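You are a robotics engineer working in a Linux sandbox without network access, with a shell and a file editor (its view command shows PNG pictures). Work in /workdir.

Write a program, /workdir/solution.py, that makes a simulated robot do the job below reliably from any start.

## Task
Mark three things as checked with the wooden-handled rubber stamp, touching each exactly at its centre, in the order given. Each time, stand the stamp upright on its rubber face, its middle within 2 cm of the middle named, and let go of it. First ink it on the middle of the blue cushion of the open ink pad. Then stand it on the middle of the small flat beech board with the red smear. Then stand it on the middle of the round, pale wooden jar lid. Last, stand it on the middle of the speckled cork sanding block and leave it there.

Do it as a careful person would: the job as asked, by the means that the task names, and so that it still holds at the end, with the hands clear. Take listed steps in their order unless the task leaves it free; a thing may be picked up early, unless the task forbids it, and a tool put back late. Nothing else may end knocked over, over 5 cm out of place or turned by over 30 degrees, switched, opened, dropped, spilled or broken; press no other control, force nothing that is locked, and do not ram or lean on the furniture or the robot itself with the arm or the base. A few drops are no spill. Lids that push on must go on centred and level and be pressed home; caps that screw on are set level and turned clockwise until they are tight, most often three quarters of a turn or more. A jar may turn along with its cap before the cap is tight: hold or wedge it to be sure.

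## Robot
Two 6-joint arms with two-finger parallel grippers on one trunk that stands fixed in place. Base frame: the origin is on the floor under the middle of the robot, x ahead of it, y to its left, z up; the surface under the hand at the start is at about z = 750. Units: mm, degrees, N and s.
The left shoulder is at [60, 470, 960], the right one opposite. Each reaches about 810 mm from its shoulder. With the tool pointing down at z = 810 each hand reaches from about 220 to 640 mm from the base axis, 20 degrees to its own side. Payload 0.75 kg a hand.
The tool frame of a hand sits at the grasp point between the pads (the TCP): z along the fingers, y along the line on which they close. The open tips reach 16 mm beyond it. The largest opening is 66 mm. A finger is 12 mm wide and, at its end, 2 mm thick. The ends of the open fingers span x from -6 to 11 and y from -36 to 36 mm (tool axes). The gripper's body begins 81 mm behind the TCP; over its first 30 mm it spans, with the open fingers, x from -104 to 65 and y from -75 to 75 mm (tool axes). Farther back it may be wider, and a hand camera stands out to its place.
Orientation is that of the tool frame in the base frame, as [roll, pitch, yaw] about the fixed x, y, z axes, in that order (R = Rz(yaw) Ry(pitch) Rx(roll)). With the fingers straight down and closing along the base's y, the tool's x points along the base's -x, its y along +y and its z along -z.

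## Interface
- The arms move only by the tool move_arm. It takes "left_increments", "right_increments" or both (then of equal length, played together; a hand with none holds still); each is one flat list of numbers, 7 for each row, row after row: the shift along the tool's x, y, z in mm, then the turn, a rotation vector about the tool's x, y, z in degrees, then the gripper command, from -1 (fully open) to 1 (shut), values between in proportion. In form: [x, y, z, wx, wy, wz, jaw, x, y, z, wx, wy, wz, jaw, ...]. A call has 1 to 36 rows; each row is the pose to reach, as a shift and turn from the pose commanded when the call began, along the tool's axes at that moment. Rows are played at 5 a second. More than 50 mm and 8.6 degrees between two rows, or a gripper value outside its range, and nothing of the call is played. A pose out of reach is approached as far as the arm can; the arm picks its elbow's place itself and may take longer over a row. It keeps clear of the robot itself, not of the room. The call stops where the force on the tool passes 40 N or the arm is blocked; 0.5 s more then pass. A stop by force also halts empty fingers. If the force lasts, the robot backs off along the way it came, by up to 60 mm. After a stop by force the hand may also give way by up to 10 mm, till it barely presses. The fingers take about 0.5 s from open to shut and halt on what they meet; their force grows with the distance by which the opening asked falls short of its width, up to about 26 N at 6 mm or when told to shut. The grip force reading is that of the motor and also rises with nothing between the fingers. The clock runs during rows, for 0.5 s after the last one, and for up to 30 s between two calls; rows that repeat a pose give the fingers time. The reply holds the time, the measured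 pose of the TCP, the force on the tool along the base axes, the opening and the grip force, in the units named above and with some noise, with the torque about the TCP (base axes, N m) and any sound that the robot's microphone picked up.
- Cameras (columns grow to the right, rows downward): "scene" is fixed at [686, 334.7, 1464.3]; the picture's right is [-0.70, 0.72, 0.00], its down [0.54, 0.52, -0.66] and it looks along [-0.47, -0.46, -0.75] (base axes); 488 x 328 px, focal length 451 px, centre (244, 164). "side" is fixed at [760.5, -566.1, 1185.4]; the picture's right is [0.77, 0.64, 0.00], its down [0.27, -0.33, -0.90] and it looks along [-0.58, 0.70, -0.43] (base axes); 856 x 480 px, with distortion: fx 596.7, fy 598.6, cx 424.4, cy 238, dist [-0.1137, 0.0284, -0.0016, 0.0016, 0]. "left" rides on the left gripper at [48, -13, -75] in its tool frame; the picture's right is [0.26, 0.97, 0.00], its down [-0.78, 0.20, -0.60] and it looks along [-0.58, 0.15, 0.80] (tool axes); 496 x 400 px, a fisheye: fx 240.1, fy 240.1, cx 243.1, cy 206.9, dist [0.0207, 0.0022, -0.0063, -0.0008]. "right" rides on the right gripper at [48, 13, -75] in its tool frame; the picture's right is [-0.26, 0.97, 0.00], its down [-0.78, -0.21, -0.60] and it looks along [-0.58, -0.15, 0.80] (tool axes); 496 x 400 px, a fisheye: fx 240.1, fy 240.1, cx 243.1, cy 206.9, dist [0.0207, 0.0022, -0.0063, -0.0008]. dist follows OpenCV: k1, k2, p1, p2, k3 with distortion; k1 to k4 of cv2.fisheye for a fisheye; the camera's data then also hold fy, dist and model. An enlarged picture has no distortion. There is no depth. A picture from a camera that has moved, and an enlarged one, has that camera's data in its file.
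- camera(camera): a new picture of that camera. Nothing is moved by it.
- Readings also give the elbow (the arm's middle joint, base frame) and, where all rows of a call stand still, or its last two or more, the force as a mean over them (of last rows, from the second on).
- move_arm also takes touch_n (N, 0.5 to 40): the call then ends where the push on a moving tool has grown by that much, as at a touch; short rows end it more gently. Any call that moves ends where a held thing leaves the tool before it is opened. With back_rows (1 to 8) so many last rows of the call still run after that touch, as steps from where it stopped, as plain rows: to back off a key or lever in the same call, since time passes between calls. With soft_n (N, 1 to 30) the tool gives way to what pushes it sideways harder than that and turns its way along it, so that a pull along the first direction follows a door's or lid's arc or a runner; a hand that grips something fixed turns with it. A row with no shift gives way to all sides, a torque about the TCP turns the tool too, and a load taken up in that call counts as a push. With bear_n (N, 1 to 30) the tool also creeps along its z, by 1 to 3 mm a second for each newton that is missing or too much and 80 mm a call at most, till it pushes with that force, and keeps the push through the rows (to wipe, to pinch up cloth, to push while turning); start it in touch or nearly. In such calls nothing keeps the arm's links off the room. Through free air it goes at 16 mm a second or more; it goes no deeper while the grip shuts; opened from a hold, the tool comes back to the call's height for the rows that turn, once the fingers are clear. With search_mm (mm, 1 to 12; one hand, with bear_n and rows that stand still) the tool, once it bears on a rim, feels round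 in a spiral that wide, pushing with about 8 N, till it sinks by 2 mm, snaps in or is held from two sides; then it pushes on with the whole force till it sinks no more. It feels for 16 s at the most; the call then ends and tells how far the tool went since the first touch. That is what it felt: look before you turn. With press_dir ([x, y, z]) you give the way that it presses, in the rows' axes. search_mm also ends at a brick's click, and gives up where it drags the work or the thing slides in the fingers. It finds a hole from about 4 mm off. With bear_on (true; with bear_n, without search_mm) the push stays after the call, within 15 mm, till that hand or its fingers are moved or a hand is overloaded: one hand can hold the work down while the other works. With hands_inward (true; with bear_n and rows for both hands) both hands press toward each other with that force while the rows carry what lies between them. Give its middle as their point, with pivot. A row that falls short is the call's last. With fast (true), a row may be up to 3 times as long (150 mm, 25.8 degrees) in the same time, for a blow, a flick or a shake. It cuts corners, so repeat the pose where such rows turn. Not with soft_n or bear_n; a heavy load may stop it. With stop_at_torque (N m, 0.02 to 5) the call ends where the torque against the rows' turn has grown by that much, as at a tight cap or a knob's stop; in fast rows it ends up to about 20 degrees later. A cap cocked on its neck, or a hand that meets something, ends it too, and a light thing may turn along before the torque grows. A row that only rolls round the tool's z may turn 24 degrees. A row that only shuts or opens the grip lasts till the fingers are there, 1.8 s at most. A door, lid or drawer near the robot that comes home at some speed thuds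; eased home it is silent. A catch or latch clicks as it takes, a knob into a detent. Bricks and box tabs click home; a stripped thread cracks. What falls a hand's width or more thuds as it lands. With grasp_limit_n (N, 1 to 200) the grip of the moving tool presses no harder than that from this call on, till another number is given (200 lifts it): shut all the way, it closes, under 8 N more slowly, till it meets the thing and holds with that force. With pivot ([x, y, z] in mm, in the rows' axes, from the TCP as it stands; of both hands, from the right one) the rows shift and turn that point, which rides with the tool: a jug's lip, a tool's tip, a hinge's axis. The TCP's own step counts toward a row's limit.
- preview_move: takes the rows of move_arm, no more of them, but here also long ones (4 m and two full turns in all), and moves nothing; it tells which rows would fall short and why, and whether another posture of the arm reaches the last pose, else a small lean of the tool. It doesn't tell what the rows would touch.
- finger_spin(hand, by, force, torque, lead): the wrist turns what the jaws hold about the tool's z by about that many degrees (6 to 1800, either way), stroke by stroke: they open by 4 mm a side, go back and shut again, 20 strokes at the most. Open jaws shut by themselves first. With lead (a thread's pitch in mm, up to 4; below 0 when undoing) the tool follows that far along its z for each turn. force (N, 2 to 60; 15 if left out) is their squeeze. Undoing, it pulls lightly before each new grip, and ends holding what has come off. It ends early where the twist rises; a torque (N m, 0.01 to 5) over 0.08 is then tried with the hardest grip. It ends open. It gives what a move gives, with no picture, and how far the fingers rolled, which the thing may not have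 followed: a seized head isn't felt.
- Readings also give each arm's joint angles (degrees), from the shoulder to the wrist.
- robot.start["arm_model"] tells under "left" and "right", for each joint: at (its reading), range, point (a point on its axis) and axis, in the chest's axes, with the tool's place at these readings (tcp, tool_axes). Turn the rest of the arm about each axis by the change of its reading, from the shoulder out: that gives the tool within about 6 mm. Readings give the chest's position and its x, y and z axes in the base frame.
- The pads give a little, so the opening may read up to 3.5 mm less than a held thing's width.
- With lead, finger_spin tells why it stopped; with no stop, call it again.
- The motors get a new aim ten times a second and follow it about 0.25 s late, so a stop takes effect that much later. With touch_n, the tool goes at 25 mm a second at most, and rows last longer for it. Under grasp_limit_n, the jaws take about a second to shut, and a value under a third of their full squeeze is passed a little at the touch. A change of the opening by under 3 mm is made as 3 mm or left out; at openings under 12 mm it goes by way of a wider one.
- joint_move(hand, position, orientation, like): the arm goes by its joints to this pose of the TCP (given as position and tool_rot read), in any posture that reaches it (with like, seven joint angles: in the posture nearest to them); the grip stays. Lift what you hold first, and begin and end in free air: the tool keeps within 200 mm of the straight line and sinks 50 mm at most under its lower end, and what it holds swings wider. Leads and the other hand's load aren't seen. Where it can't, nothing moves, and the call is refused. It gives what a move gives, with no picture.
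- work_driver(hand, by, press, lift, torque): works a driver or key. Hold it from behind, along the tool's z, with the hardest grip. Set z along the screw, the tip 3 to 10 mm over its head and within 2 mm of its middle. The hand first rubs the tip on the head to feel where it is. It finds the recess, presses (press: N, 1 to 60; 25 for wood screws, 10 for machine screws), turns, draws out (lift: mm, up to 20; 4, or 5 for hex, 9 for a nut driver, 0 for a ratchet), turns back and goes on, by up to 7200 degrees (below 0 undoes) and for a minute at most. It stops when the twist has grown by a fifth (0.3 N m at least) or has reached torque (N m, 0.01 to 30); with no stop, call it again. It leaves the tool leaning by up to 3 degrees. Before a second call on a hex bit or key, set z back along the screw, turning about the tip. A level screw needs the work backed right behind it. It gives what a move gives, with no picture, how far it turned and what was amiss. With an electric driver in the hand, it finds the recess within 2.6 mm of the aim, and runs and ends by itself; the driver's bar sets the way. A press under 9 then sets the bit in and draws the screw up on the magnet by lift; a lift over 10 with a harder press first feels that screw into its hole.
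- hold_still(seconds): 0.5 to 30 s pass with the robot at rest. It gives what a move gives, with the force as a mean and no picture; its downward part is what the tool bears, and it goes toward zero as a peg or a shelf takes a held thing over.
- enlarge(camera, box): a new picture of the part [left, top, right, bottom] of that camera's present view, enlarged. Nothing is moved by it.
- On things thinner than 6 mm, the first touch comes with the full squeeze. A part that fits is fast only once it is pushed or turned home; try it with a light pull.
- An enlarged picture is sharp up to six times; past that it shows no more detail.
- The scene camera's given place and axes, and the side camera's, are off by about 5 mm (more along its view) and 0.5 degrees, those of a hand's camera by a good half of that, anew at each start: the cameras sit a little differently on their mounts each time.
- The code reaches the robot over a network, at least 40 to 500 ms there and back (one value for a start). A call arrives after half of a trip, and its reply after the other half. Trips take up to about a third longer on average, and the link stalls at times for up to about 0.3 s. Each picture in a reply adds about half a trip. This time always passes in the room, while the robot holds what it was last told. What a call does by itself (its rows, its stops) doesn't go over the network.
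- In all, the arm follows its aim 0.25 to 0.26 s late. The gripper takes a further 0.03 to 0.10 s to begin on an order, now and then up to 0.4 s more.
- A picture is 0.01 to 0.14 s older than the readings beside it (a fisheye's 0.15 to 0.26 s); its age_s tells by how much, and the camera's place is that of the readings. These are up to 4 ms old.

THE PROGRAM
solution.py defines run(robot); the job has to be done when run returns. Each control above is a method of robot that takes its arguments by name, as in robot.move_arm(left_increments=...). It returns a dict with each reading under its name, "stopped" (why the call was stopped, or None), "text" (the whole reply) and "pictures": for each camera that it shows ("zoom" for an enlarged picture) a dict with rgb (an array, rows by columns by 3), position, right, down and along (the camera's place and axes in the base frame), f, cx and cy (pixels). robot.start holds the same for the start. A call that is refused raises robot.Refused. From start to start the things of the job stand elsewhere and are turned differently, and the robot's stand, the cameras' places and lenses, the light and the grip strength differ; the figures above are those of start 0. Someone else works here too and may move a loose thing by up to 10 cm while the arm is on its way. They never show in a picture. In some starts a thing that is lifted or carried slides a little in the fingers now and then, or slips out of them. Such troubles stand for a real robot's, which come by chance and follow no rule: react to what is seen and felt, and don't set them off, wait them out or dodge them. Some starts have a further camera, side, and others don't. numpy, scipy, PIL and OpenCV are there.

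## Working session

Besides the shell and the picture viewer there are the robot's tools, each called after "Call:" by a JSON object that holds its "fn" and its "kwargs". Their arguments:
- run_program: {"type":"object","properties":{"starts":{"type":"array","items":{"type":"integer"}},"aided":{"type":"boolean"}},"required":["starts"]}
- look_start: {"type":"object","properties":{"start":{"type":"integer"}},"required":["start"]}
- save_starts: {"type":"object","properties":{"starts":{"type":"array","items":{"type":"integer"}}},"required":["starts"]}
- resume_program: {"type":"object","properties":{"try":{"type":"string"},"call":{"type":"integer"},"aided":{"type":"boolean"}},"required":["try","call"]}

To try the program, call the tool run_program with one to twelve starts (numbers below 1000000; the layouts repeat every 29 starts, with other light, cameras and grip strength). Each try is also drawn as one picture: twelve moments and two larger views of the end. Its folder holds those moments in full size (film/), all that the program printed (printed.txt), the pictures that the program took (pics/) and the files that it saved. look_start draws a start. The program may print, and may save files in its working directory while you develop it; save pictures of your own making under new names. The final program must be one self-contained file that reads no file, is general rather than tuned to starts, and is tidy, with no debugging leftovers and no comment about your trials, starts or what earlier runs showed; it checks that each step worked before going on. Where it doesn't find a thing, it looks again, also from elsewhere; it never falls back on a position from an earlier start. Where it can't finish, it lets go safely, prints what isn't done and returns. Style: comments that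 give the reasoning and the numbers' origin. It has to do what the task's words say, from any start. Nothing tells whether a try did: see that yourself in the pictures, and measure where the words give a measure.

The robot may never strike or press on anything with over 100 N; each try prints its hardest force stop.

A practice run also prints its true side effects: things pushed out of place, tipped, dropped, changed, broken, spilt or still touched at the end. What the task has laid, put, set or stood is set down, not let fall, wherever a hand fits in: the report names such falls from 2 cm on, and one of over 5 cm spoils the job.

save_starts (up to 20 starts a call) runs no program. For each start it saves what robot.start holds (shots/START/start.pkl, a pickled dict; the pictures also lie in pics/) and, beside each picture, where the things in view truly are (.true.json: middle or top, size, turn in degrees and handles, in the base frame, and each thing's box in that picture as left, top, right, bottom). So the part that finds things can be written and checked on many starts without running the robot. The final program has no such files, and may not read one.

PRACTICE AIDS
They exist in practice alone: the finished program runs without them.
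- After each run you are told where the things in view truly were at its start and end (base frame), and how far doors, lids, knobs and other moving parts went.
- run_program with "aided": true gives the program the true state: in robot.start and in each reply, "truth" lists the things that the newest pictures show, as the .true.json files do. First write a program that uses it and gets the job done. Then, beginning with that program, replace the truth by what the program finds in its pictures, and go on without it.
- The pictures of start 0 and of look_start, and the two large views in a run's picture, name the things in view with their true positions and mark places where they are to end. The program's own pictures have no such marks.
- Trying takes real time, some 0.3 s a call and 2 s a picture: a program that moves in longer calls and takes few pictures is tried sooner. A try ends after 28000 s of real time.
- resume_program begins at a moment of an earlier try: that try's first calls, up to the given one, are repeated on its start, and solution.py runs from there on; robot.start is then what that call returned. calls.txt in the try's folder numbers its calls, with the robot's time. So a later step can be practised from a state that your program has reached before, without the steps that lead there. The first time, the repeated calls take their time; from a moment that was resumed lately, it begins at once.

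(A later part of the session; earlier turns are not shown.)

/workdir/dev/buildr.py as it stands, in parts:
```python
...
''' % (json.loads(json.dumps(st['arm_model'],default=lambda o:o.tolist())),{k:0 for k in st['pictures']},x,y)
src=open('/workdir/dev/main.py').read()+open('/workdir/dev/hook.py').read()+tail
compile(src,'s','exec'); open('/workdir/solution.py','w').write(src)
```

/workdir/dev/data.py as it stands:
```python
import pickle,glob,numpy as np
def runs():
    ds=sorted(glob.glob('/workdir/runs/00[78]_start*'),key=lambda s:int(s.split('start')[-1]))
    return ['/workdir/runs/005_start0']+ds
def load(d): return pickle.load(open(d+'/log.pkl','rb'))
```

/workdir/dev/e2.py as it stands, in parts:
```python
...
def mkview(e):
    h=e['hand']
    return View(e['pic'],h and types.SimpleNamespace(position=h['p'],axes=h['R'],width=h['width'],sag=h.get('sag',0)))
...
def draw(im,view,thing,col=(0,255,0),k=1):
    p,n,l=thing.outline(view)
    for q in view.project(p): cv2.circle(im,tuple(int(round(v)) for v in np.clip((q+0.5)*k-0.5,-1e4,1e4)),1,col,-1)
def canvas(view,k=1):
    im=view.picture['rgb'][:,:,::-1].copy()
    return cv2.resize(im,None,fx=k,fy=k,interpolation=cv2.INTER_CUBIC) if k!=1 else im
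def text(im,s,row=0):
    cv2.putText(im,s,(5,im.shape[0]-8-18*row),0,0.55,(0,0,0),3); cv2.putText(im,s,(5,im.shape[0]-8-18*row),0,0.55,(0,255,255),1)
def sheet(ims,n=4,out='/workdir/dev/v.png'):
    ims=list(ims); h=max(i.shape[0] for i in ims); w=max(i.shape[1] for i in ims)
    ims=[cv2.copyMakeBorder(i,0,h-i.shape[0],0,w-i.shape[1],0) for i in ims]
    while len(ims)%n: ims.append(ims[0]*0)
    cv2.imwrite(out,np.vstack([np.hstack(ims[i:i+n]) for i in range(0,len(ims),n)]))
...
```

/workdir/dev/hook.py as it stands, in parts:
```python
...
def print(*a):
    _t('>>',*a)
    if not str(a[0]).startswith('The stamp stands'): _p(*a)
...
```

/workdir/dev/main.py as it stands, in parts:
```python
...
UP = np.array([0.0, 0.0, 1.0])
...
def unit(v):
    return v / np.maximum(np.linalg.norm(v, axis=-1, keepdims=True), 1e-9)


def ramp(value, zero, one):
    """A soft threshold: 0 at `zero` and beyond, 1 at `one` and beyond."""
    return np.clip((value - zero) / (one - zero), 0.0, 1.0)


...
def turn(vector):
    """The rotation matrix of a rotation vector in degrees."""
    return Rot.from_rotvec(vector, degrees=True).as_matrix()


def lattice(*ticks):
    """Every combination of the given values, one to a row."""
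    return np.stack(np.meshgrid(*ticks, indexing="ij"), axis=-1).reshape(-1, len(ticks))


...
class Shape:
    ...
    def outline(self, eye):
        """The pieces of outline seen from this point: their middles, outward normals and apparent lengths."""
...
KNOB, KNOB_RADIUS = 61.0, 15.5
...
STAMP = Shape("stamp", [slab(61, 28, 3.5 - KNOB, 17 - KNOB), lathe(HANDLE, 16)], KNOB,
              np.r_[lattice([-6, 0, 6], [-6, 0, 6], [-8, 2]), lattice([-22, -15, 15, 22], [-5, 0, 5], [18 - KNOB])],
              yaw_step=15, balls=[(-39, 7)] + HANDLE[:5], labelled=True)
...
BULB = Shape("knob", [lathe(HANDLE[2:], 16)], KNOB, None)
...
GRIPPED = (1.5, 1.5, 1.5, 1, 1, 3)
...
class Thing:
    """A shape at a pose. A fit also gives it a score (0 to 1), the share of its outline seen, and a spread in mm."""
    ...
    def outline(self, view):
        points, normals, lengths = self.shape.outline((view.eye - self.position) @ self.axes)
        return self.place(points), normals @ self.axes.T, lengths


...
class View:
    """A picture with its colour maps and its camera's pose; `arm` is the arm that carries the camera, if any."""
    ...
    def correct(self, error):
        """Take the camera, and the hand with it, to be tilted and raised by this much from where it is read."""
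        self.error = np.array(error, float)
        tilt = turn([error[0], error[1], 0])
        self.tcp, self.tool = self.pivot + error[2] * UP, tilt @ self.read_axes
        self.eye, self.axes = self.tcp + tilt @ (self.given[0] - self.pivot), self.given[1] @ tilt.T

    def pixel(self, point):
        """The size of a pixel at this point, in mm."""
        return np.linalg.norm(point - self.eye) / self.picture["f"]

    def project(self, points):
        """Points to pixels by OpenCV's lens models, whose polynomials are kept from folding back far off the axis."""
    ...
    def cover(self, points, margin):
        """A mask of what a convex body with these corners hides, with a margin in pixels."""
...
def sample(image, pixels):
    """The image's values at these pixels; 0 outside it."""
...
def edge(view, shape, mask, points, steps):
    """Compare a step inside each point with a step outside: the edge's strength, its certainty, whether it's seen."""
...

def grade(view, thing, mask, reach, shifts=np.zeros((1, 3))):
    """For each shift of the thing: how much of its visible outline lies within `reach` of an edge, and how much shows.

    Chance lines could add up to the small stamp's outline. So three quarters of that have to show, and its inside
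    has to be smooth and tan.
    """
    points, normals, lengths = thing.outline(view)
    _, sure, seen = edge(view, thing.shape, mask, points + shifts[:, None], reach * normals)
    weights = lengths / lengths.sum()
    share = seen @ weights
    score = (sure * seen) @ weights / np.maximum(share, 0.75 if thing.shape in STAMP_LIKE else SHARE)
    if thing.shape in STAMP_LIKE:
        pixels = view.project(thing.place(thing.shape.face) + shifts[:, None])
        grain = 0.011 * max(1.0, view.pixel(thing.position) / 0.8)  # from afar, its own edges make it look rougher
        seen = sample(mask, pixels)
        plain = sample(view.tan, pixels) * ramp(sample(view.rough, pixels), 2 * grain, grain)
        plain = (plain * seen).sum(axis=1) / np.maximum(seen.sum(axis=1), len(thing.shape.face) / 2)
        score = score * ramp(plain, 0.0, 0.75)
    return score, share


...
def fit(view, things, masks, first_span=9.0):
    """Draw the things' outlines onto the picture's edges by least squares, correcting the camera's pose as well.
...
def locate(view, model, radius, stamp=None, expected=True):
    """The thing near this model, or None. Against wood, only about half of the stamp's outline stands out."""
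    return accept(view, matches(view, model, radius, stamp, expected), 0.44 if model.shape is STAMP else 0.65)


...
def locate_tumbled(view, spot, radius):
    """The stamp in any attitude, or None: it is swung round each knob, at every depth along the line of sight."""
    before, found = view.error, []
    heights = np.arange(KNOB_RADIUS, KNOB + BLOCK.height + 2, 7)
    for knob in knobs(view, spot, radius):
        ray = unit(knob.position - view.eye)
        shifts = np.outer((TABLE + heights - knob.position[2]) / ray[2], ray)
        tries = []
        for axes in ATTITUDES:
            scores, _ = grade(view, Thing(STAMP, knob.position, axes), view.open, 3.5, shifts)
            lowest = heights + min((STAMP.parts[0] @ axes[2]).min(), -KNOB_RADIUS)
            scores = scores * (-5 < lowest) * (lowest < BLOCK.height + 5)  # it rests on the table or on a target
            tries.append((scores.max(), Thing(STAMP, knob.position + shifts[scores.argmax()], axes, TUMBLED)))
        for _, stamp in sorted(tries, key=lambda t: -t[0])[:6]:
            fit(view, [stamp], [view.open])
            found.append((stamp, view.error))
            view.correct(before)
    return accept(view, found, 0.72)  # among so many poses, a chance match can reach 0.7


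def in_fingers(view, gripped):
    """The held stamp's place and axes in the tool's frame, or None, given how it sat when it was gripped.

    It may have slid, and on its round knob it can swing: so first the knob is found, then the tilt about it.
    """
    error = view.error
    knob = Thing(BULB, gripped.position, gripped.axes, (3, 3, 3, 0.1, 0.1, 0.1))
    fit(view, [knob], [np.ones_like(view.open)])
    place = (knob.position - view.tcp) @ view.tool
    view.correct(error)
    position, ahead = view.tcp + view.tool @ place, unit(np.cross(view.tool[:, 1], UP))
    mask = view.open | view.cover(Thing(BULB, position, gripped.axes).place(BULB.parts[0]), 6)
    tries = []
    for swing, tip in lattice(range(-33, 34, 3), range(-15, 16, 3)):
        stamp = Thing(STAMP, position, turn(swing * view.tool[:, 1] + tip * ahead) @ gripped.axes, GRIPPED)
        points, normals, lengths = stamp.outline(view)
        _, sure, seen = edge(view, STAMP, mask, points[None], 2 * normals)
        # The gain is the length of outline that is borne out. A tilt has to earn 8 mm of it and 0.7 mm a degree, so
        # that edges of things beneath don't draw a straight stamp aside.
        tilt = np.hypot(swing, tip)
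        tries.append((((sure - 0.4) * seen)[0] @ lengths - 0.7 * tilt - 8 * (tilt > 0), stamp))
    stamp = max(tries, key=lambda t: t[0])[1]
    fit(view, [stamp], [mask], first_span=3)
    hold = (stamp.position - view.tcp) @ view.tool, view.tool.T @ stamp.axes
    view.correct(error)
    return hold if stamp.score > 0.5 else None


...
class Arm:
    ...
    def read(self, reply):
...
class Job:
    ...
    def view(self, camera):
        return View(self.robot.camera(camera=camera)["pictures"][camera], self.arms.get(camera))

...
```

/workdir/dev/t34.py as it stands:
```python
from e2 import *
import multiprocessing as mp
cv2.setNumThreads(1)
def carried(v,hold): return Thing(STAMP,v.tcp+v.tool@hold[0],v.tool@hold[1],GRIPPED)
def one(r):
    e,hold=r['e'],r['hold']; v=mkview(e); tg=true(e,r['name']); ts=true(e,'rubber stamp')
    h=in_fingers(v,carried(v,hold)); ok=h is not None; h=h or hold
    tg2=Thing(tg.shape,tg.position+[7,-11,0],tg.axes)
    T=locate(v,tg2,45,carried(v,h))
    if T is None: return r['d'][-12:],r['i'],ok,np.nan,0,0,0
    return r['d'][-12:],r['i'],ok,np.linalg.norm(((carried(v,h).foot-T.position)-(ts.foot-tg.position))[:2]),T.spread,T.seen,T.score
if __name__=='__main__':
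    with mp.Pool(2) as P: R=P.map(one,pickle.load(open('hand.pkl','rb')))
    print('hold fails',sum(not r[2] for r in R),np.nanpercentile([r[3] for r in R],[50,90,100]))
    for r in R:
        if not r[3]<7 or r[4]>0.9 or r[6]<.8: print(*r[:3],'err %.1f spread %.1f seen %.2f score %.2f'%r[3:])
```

View /workdir/dev/v.png

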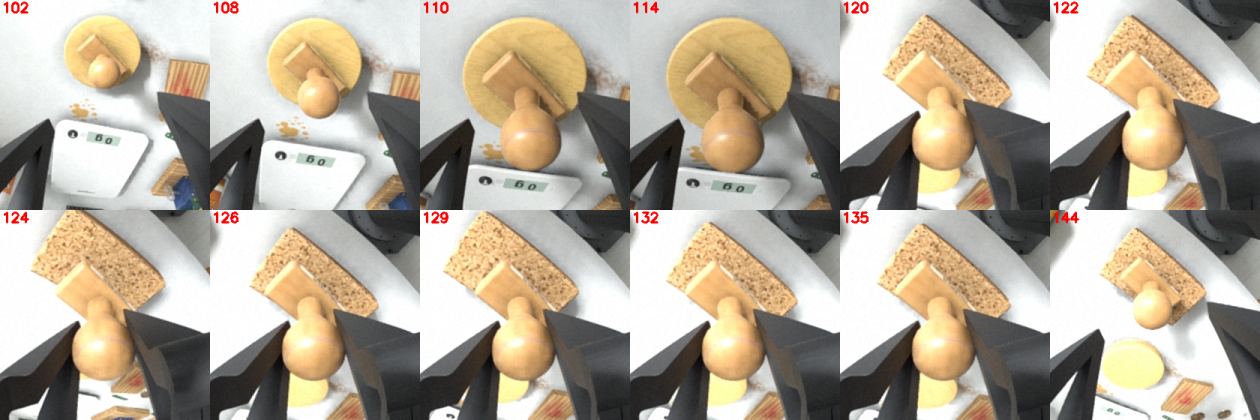

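```bash
cd /workdir && cat > dev/replay.py <<'EOF'
import sys,glob,json,os,types,pickle,numpy as np,cv2
sys.path.insert(0,'/workdir/dev')
import main as M
np.set_printoptions(precision=1,suppress=True,linewidth=160)
st=pickle.load(open('/workdir/shots/0/start.pkl','rb'))
MOUNT={}
for s in('left','right'):
    p=st['pictures'][s]; R=M.Rot.from_euler('xyz',st[s+'_tool_rot'],degrees=True).as_matrix()
    C=np.array([p[k] for k in('right','down','along')])
    MOUNT[s]=((np.array(p['position'])-st[s+'_position'])@R, C@R)
def load(f,width,sag=0):
    j=json.load(open(f)); s=f.split('_')[-1][:-5]
    j['rgb']=cv2.imread(f[:-4]+'png')[...,::-1].copy()
    C=np.array([j[k] for k in('right','down','along')]); R=M.Rot.from_matrix(C.T@MOUNT[s][1]).as_matrix()
    arm=types.SimpleNamespace(position=np.array(j['position'])-R@MOUNT[s][0],axes=R,width=width,sag=sag)
    return M.View(j,arm)
if __name__=='__main__':
    d='/workdir/runs/033_start301003/pics/'
    v=load(d+'114_right.json',66)
    s=M.locate(v,M.Thing(M.STAMP,np.r_[v.tcp[:2],836],M.LEVEL),15); print(s.position,s.yaw,s.score,v.error)
    x,y,z=(s.position-v.tcp)@v.tool; grasp=np.array([x,y,z]),v.tool.T@s.axes; print('grasp',grasp[0],grasp[1][:,2]*57.3); sag=v.error[2]
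    for n in(120,122,124,126,129,132,135):
        v=load(d+'%d_right.json'%n,27,sag)
        g=M.Thing(M.STAMP,v.tcp+v.tool@grasp[0],v.tool@grasp[1],M.GRIPPED)
        h=M.in_fingers(v,g); print(n,h and (h[0],h[1][:,2]*57.3,'yaw',np.round(np.degrees(np.arctan2(*(v.tool@h[1])[1::-1,0]))-g.yaw)))
EOF
python3 dev/replay.py
```

```text
[ 434.5 -114.   836. ] 63.147125287756545 0.7673087191809682 [-0.   0.4  1.4]
grasp [-0.3 -3.  -5.5] [ -4.4   0.4 -57.1]
120 (array([ 0.3, -2.4, -4.5]), array([-17.1,   4.2, -54.5]), 'yaw', np.float64(0.0))
122 (array([ 1. , -2.3, -4.7]), array([  0.8,  -0.8, -57.3]), 'yaw', np.float64(-0.0))
124 (array([ 1.3, -2.5, -4.6]), array([  1.1,  -0.8, -57.3]), 'yaw', np.float64(-0.0))
126 (array([ 0.9, -2.5, -4.6]), array([-17. ,   6.8, -54.3]), 'yaw', np.float64(-1.0))
129 (array([ 1. , -2.4, -4.6]), array([  0.7,  -0.7, -57.3]), 'yaw', np.float64(-1.0))
132 (array([ 0.8, -2.4, -4.6]), array([  0.7,  -0.8, -57.3]), 'yaw', np.float64(-1.0))
135 (array([ 0.8, -2.5, -4.4]), array([-19.2,   6.8, -53.6]), 'yaw', np.float64(-0.0))
```

```bash
cd /workdir && cat dev/mkhand.py | head -40; grep -l "hand.pkl" dev/*.py; ls -la dev/hand.pkl; ls runs/*/log.pkl | wc -l; ls runs | cut -c1-3 | uniq -c | xargs
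```

```text
from e2 import *
import data
ORDER=['ink pad','beech base board','lid','sanding block']
out=[]
for d in data.runs():
    L=data.load(d); leg=-1
    for i,e in enumerate(L):
        if e['tag']=='around':
            leg+=1; v=mkview(e); t=locate(v,true(e,'rubber stamp'),27); hold=((t.position-v.tcp)@v.tool*[1,0,1],v.tool.T@t.axes); sag=v.error[2]
        if e['tag']=='over':
            e['hand']['sag']=sag; out.append(dict(d=d,i=i,e=e,hold=hold,name=ORDER[leg]))
for d in sorted(glob.glob('/workdir/runs/009_*')+glob.glob('/workdir/runs/01[0-9]_*')):
    L=data.load(d)
    for i,e in enumerate(L):
        if 'rubber stamp' not in e['truth']: continue
        if 'spot_stamp' in e['tag'] and e['found'] and e['found'][0][0]=='locate':
            v=mkview(e); k,n,p,a,err,sc=e['found'][0]; v.correct(err); hold=((p-v.tcp)@v.tool*[1,0,1],v.tool.T@a); cnt=0
        if 'aim' in e['tag'] and cnt<2:
            cnt+=1; st=true(e,'rubber stamp'); name=min(ORDER,key=lambda n:np.linalg.norm((true(e,n).position-st.position)[:2]) if n in e['truth'] else 1e9)
            out.append(dict(d=d,i=i,e=e,hold=hold,name=name))
pickle.dump(out,open('hand.pkl','wb')); print(len(out))
dev/mkhand.py
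dev/t31.py
dev/t32.py
dev/t33.py
dev/t34.py
dev/t35.py
-rw-r--r-- 1 agent agent 88441651 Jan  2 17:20 dev/hand.pkl
91
1 003 1 004 2 005 2 006 12 007 6 008 2 009 6 010 6 011 6 012 8 013 4 014 2 015 3 016 6 017 4 018 6 019 4 020 1 021 1 022 1 023 1 024 1 025 1 026 1 027 1 028 1 029 1 030 1 031 6 032 12 033
```

```bash
cd /workdir && cat dev/t35.py | head -40; sed -n 1,30p dev/e2.py | cut -c1-220
```

```text
from t34 import *
ims=[]
for r in pickle.load(open('hand.pkl','rb')):
    if (r['d'].split('start')[-1],r['i']) in (('0',29),('5',29),('6',29),('21',17),('21',37),('21',58),('5077',32),('24',23),('19',126)):
        e,hold=r['e'],r['hold']; v=mkview(e); tg=true(e,r['name']); h=in_fingers(v,carried(v,hold)) or hold
        M=matches(v,Thing(tg.shape,tg.position+[7,-11,0],tg.axes),45,carried(v,h),True)
        print(r['d'][-9:],[('%.2f %.2f %.1f'%(t.score,t.seen,t.spread),(t.position-tg.position)[:2]) for t,_ in M])
        im=canvas(v); m=v.clear_of(carried(v,h)); im[m==0]=im[m==0]*0.6+np.array([60,0,0]); draw(im,v,carried(v,h),(255,255,0))
        if M: v.correct(M[0][1]); draw(im,v,M[0][0])
        text(im,r['d'][-9:]); ims.append(im[:300])
sheet(ims,3)
"""Offline helpers on logs written by hook.py, using main.py's own vision."""
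import sys,pickle,glob,importlib,types
sys.path.insert(0,'/workdir/dev')
from main import *
np.set_printoptions(precision=1,suppress=True,linewidth=200)
SH={'ink pad':CUSHION,'beech base board':BOARD,'lid':LID,'sanding block':BLOCK,'rubber stamp':STAMP}
BY={s.name:s for s in SH.values()}
def load(d): return pickle.load(open(glob.glob('/workdir/runs/'+d+'/log.pkl')[0],'rb'))
def mkview(e):
    h=e['hand']
    return View(e['pic'],h and types.SimpleNamespace(position=h['p'],axes=h['R'],width=h['width'],sag=h.get('sag',0)))
def true(e,name):
    t=e['truth'][name]; s=SH[name]
    if s is STAMP:
        up=unit(np.array(t['handles'][0])-t['c'])
        ax=Rot.align_vectors([up],[UP])[0].as_matrix()@turn(t['yaw']*UP)
        return Thing(s,t['handles'][0],ax)
    return Thing(s,[*t['c'][:2],TABLE+s.height],turn(t['yaw']*UP))
def draw(im,view,thing,col=(0,255,0),k=1):
    p,n,l=thing.outline(view)
    for q in view.project(p): cv2.circle(im,tuple(int(round(v)) for v in np.clip((q+0.5)*k-0.5,-1e4,1e4)),1,col,-1)
def canvas(view,k=1):
    im=view.picture['rgb'][:,:,::-1].copy()
    return cv2.resize(im,None,fx=k,fy=k,interpolation=cv2.INTER_CUBIC) if k!=1 else im
def text(im,s,row=0):
    cv2.putText(im,s,(5,im.shape[0]-8-18*row),0,0.55,(0,0,0),3); cv2.putText(im,s,(5,im.shape[0]-8-18*row),0,0.55,(0,255,255),1)
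def sheet(ims,n=4,out='/workdir/dev/v.png'):
    ims=list(ims); h=max(i.shape[0] for i in ims); w=max(i.shape[1] for i in ims)
    ims=[cv2.copyMakeBorder(i,0,h-i.shape[0],0,w-i.shape[1],0) for i in ims]
    while len(ims)%n: ims.append(ims[0]*0)
```

```bash
cd /workdir/dev && cat > mkhand2.py <<'EOF'
"""in-hand pictures of unaided runs, with the grasp rebuilt from the last picture before the fingers shut"""
from replay import *
out=[]
for d in sorted(glob.glob('/workdir/runs/03[23]_*')):
    fs=sorted(glob.glob(d+'/pics/*_right.json')+glob.glob(d+'/pics/*_left.json'))[2:]
    prev=None; leg=0; state='free'
    for f in fs:
        j=json.load(open(f)); im=cv2.imread(f[:-4]+'png'); n=int(os.path.basename(f)[:3])
        s=f.split('_')[-1][:-5]
        C=np.array([j[k] for k in('right','down','along')]); R=M.Rot.from_matrix(C.T@MOUNT[s][1]).as_matrix(); tcp=np.array(j['position'])-R@MOUNT[s][0]
        if state=='free' and prev and prev[1]==s and np.linalg.norm((tcp-prev[2])[:2])>70 and prev[2][2]<845 and tcp[2]<885 and leg<4:
            v=load(prev[0],66); base=[750,764,762,775][leg]
            t=M.locate(v,M.Thing(M.STAMP,np.r_[v.tcp[:2],base+61],M.LEVEL),15)
            grasp=t and ((t.position-v.tcp)@v.tool,v.tool.T@t.axes); sag=v.error[2]; state='held'; leg+=1
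        elif state=='held' and n-prev[3]>=5 and tcp[2]-prev[2][2]>15: state='free'
        if state=='held' and grasp: out.append(dict(f=f,grasp=grasp,sag=sag,leg=leg))
        prev=f,s,tcp,n
    print(leg,end=' ')
pickle.dump(out,open('hand2.pkl','wb')); print(len(out))
EOF
python3 mkhand2.py && cat > t50.py <<'EOF'
import replay,pickle,numpy as np,cv2
from e2 import *
ims=[];k=0
for r in pickle.load(open('hand2.pkl','rb')):
    v=replay.load(r['f'],27,r['sag']); g=Thing(STAMP,v.tcp+v.tool@r['grasp'][0],v.tool@r['grasp'][1],GRIPPED)
    h=in_fingers(v,g)
    a=h and np.degrees(np.arccos(min(1,h[1][:,2]@r['grasp'][1][:,2])))
    if h is None or a>7:
        print(r['f'][18:],r['leg'],a and round(a))
        im=canvas(v)
        if h: draw(im,v,Thing(STAMP,v.tcp+v.tool@h[0],v.tool@h[1]),(255,0,0))
        im=im[40:270,130:360].copy(); text(im,r['f'].split('start')[1].replace('pics/','')[:-5]); ims.append(im)
sheet(ims[:15],5)
EOF
python3 t50.py
```

```text
4 4 4 4 4 4 4 4 4 4 4 4 4 4 4 4 4 4 164
start1102/pics/056_left.json 2 10
start301003/pics/120_right.json 4 13
start301003/pics/126_right.json 4 14
start301003/pics/135_right.json 4 17
start684291/pics/138_right.json 4 12
start709499/pics/121_right.json 4 16
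```

View /workdir/dev/v.png

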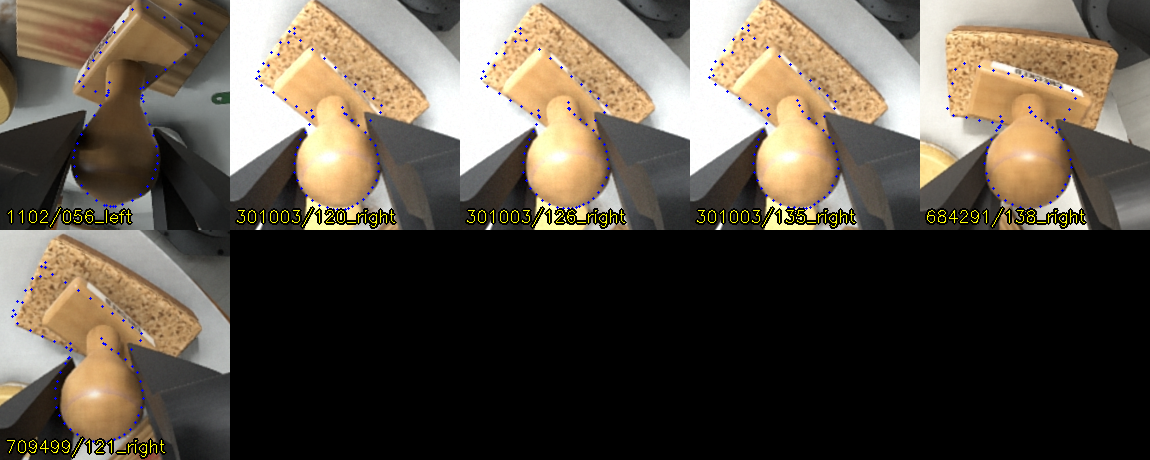

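```bash
cd /workdir/dev && cat > t51.py <<'EOF'
import replay,pickle,sys,numpy as np,cv2
from e2 import *
from multiprocessing import Pool
TOP=lattice(range(-27,28,6),range(-10,11,5),[17-KNOB])
def table(view,gripped):
    error=view.error
    knob=Thing(BULB,gripped.position,gripped.axes,(3,3,3,.1,.1,.1)); fit(view,[knob],[np.ones_like(view.open)])
    place=(knob.position-view.tcp)@view.tool; view.correct(error)
    position,ahead=view.tcp+view.tool@place,unit(np.cross(view.tool[:,1],UP))
    mask=view.open|view.cover(Thing(BULB,position,gripped.axes).place(BULB.parts[0]),6)
    rows=[]
    for swing,tip in lattice(range(-33,34,3),range(-15,16,3)):
        s=Thing(STAMP,position,turn(swing*view.tool[:,1]+tip*ahead)@gripped.axes,GRIPPED)
        p,n,l=s.outline(view); _,sure,seen=edge(view,STAMP,mask,p[None],2*n)
        px=view.project(s.place(TOP))[None]; m=sample(mask,px); rough=sample(view.rough,px); tan=sample(view.tan,px)
        rows.append([((sure-.4)*seen)[0]@l,np.hypot(swing,tip),np.mean(m*(1-tan*ramp(rough,.022,.011))),np.mean(m*(1-tan*ramp(rough,.014,.007))),np.mean(m*(1-ramp(rough,.014,.007))),*(view.tool.T@s.axes[:,2])])
    return np.array(rows)
def job(a):
    kind,r,seed=a; rng=np.random.default_rng(seed)
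    if kind==1:
        v=mkview(r['e']); hold=r['hold']; tilt=r['e']['truth']['rubber stamp'].get('tilt') or 0; name=r['d'][-12:]+'/%d'%r['i']
        if tilt>7: return None
    else: v=replay.load(r['f'],27,r['sag']); hold=r['grasp']; name=r['f'][18:]
    out=[]
    for sw,tp in ((0,0),rng.normal(0,4,2),(rng.choice([-18,18])+rng.normal(0,3),rng.normal(0,3))):
        ahead=unit(np.cross(v.tool[:,1],UP))
        out.append(table(v,Thing(STAMP,v.tcp+v.tool@hold[0],turn(sw*v.tool[:,1]+tp*ahead)@v.tool@hold[1],GRIPPED)).astype(np.float32))
    return name,hold[1][:,2],out
if __name__=='__main__':
    A=[(1,r,i) for i,r in enumerate(pickle.load(open('hand.pkl','rb')))]+[(2,r,i) for i,r in enumerate(pickle.load(open('hand2.pkl','rb')))]
    with Pool(2) as p: R=[x for x in p.imap(job,A,8) if x]
    pickle.dump(R,open('t51.pkl','wb')); print(len(R))
EOF
time OMP_NUM_THREADS=1 python3 t51.py && cat > t52.py <<'EOF'
import pickle,numpy as np
R=pickle.load(open('t51.pkl','rb'))
for col,w in [(2,0)]+[(c,w) for c in(2,3,4) for w in(60,120,200,300)]:
    bad=[0,0,0]
    for name,up,out in R:
        for k,t in enumerate(out):
            g=t[:,0]-0.7*t[:,1]-8*(t[:,1]>0)-w*t[:,col]
            bad[k]+=np.degrees(np.arccos(min(1,t[g.argmax(),5:]@up)))>10
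    print(col,w,[int(b) for b in bad])
EOF
python3 t52.py
```

```text
311
2 0 [5, 3, 15]
2 60 [2, 2, 13]
2 120 [0, 1, 10]
2 200 [0, 1, 9]
2 300 [0, 2, 17]
3 60 [1, 1, 13]
3 120 [1, 1, 7]
3 200 [1, 1, 16]
3 300 [2, 13, 44]
4 60 [1, 1, 14]
4 120 [1, 1, 8]
4 200 [1, 1, 19]
4 300 [5, 17, 51]
real	1m12.059s
user	2m11.633s
sys	0m1.611s
```

```bash
cd /workdir && cp dev/main.py dev/main_v9.py && python3 - <<'EOF'
s=open('dev/main.py').read()
old=s[s.index("        pixels = view.project(thing.place(thing.shape.face) + shifts[:, None])\n"):s.index("        plain = (plain * seen).sum(axis=1)")]
s=s.replace(old,"        plain, seen = plainness(view, thing, mask, thing.place(thing.shape.face) + shifts[:, None])\n")
s=s.replace('''def grade(view, thing, mask, reach,''','''def plainness(view, stamp, mask, points):
    """For each of these points on the stamp: how smooth and tan the picture is there, and whether it's seen."""
    pixels = view.project(points)
    grain = 0.011 * max(1.0, view.pixel(stamp.position) / 0.8)  # from afar, its own edges make it look rougher
    return sample(view.tan, pixels) * ramp(sample(view.rough, pixels), 2 * grain, grain), sample(mask, pixels)


def grade(view, thing, mask, reach,''')
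old=s[s.index("    tries = []\n    for swing, tip in lattice("):s.index("    stamp = max(tries, key=lambda t: t[0])[1]\n")]
new='''    top, tries = lattice(range(-27, 28, 6), range(-10, 11, 5), [17 - KNOB]), []
    for swing, tip in lattice(range(-33, 34, 3), range(-15, 16, 3)):
        stamp = Thing(STAMP, position, turn(swing * view.tool[:, 1] + tip * ahead) @ gripped.axes, GRIPPED)
        points, normals, lengths = stamp.outline(view)
        _, sure, seen = edge(view, STAMP, mask, points[None], 2 * normals)
        plain, shown = plainness(view, stamp, mask, stamp.place(top)[None])
        # The gain is the length of outline that is borne out. The block's corner has much the same outline as the
        # base, so the 150 mm that show of that are forfeit as far as its top isn't plain wood.
        gain = ((sure - 0.4) * seen)[0] @ lengths - 150 * np.mean((1 - plain) * shown)
        # A tilt has to earn 8 mm and 0.7 mm a degree, so that edges beneath don't draw a straight stamp aside.
        tilt = np.hypot(swing, tip)
        tries.append((gain - 0.7 * tilt - 8 * (tilt > 0), stamp))
'''
s=s.replace(old,new)
open('dev/main.py','w').write(s)
EOF
awk 'length>120' dev/main.py | wc -l; cd dev && python3 replay.py | cut -c1-90 && python3 - <<'EOF'
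import replay,pickle,numpy as np
from e2 import *
A=[]
for r in pickle.load(open('hand2.pkl','rb')):
    v=replay.load(r['f'],27,r['sag']); h=in_fingers(v,Thing(STAMP,v.tcp+v.tool@r['grasp'][0],v.tool@r['grasp'][1],GRIPPED))
    A.append(np.degrees(np.arccos(min(1,h[1][:,2]@r['grasp'][1][:,2]))) if h else -1)
A=np.array(A); print(len(A),(A<0).sum(),np.sort(A)[-6:])
EOF
cd .. && grep -n -i "trial\|earlier\|debug\|TODO\| tries\b\| runs\b" dev/main.py | cut -c1-140; cp dev/main.py solution.py
```

```text
0
[ 434.5 -114.   836. ] 63.147125287756545 0.7673087191809682 [-0.   0.4  1.4]
grasp [-0.3 -3.  -5.5] [ -4.4   0.4 -57.1]
120 (array([ 0.8, -2.4, -4.7]), array([  0.6,  -0.8, -57.3]), 'yaw', np.float64(-0.0))
122 (array([ 1. , -2.3, -4.7]), array([  0.8,  -0.8, -57.3]), 'yaw', np.float64(-0.0))
124 (array([ 1.3, -2.5, -4.6]), array([  1.1,  -0.8, -57.3]), 'yaw', np.float64(-0.0))
126 (array([ 0.8, -2.4, -4.6]), array([  0.6,  -0.7, -57.3]), 'yaw', np.float64(-1.0))
129 (array([ 1. , -2.4, -4.6]), array([  0.7,  -0.7, -57.3]), 'yaw', np.float64(-1.0))
132 (array([ 0.8, -2.4, -4.6]), array([  0.7,  -0.8, -57.3]), 'yaw', np.float64(-1.0))
135 (array([ 0.8, -2.4, -4.5]), array([  0.5,  -0.7, -57.3]), 'yaw', np.float64(-1.0))
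164 0 [5.6 5.7 5.7 6.1 6.2 7. ]
101:        points, runs, one, other = self.edges
109:        points, across = points[rim], np.cross(sight[rim], runs[rim])
486:        tries = []
491:            tries.append((scores.max(), Thing(STAMP, knob.position + shifts[scores.argmax()], axes, TUMBLED)))
511:    top, tries = lattice(range(-27, 28, 6), range(-10, 11, 5), [17 - KNOB]), []
522:        tries.append((gain - 0.7 * tilt - 8 * (tilt > 0), stamp))
665:        self.lead = np.zeros(6)  # by which the present command runs ahead
```

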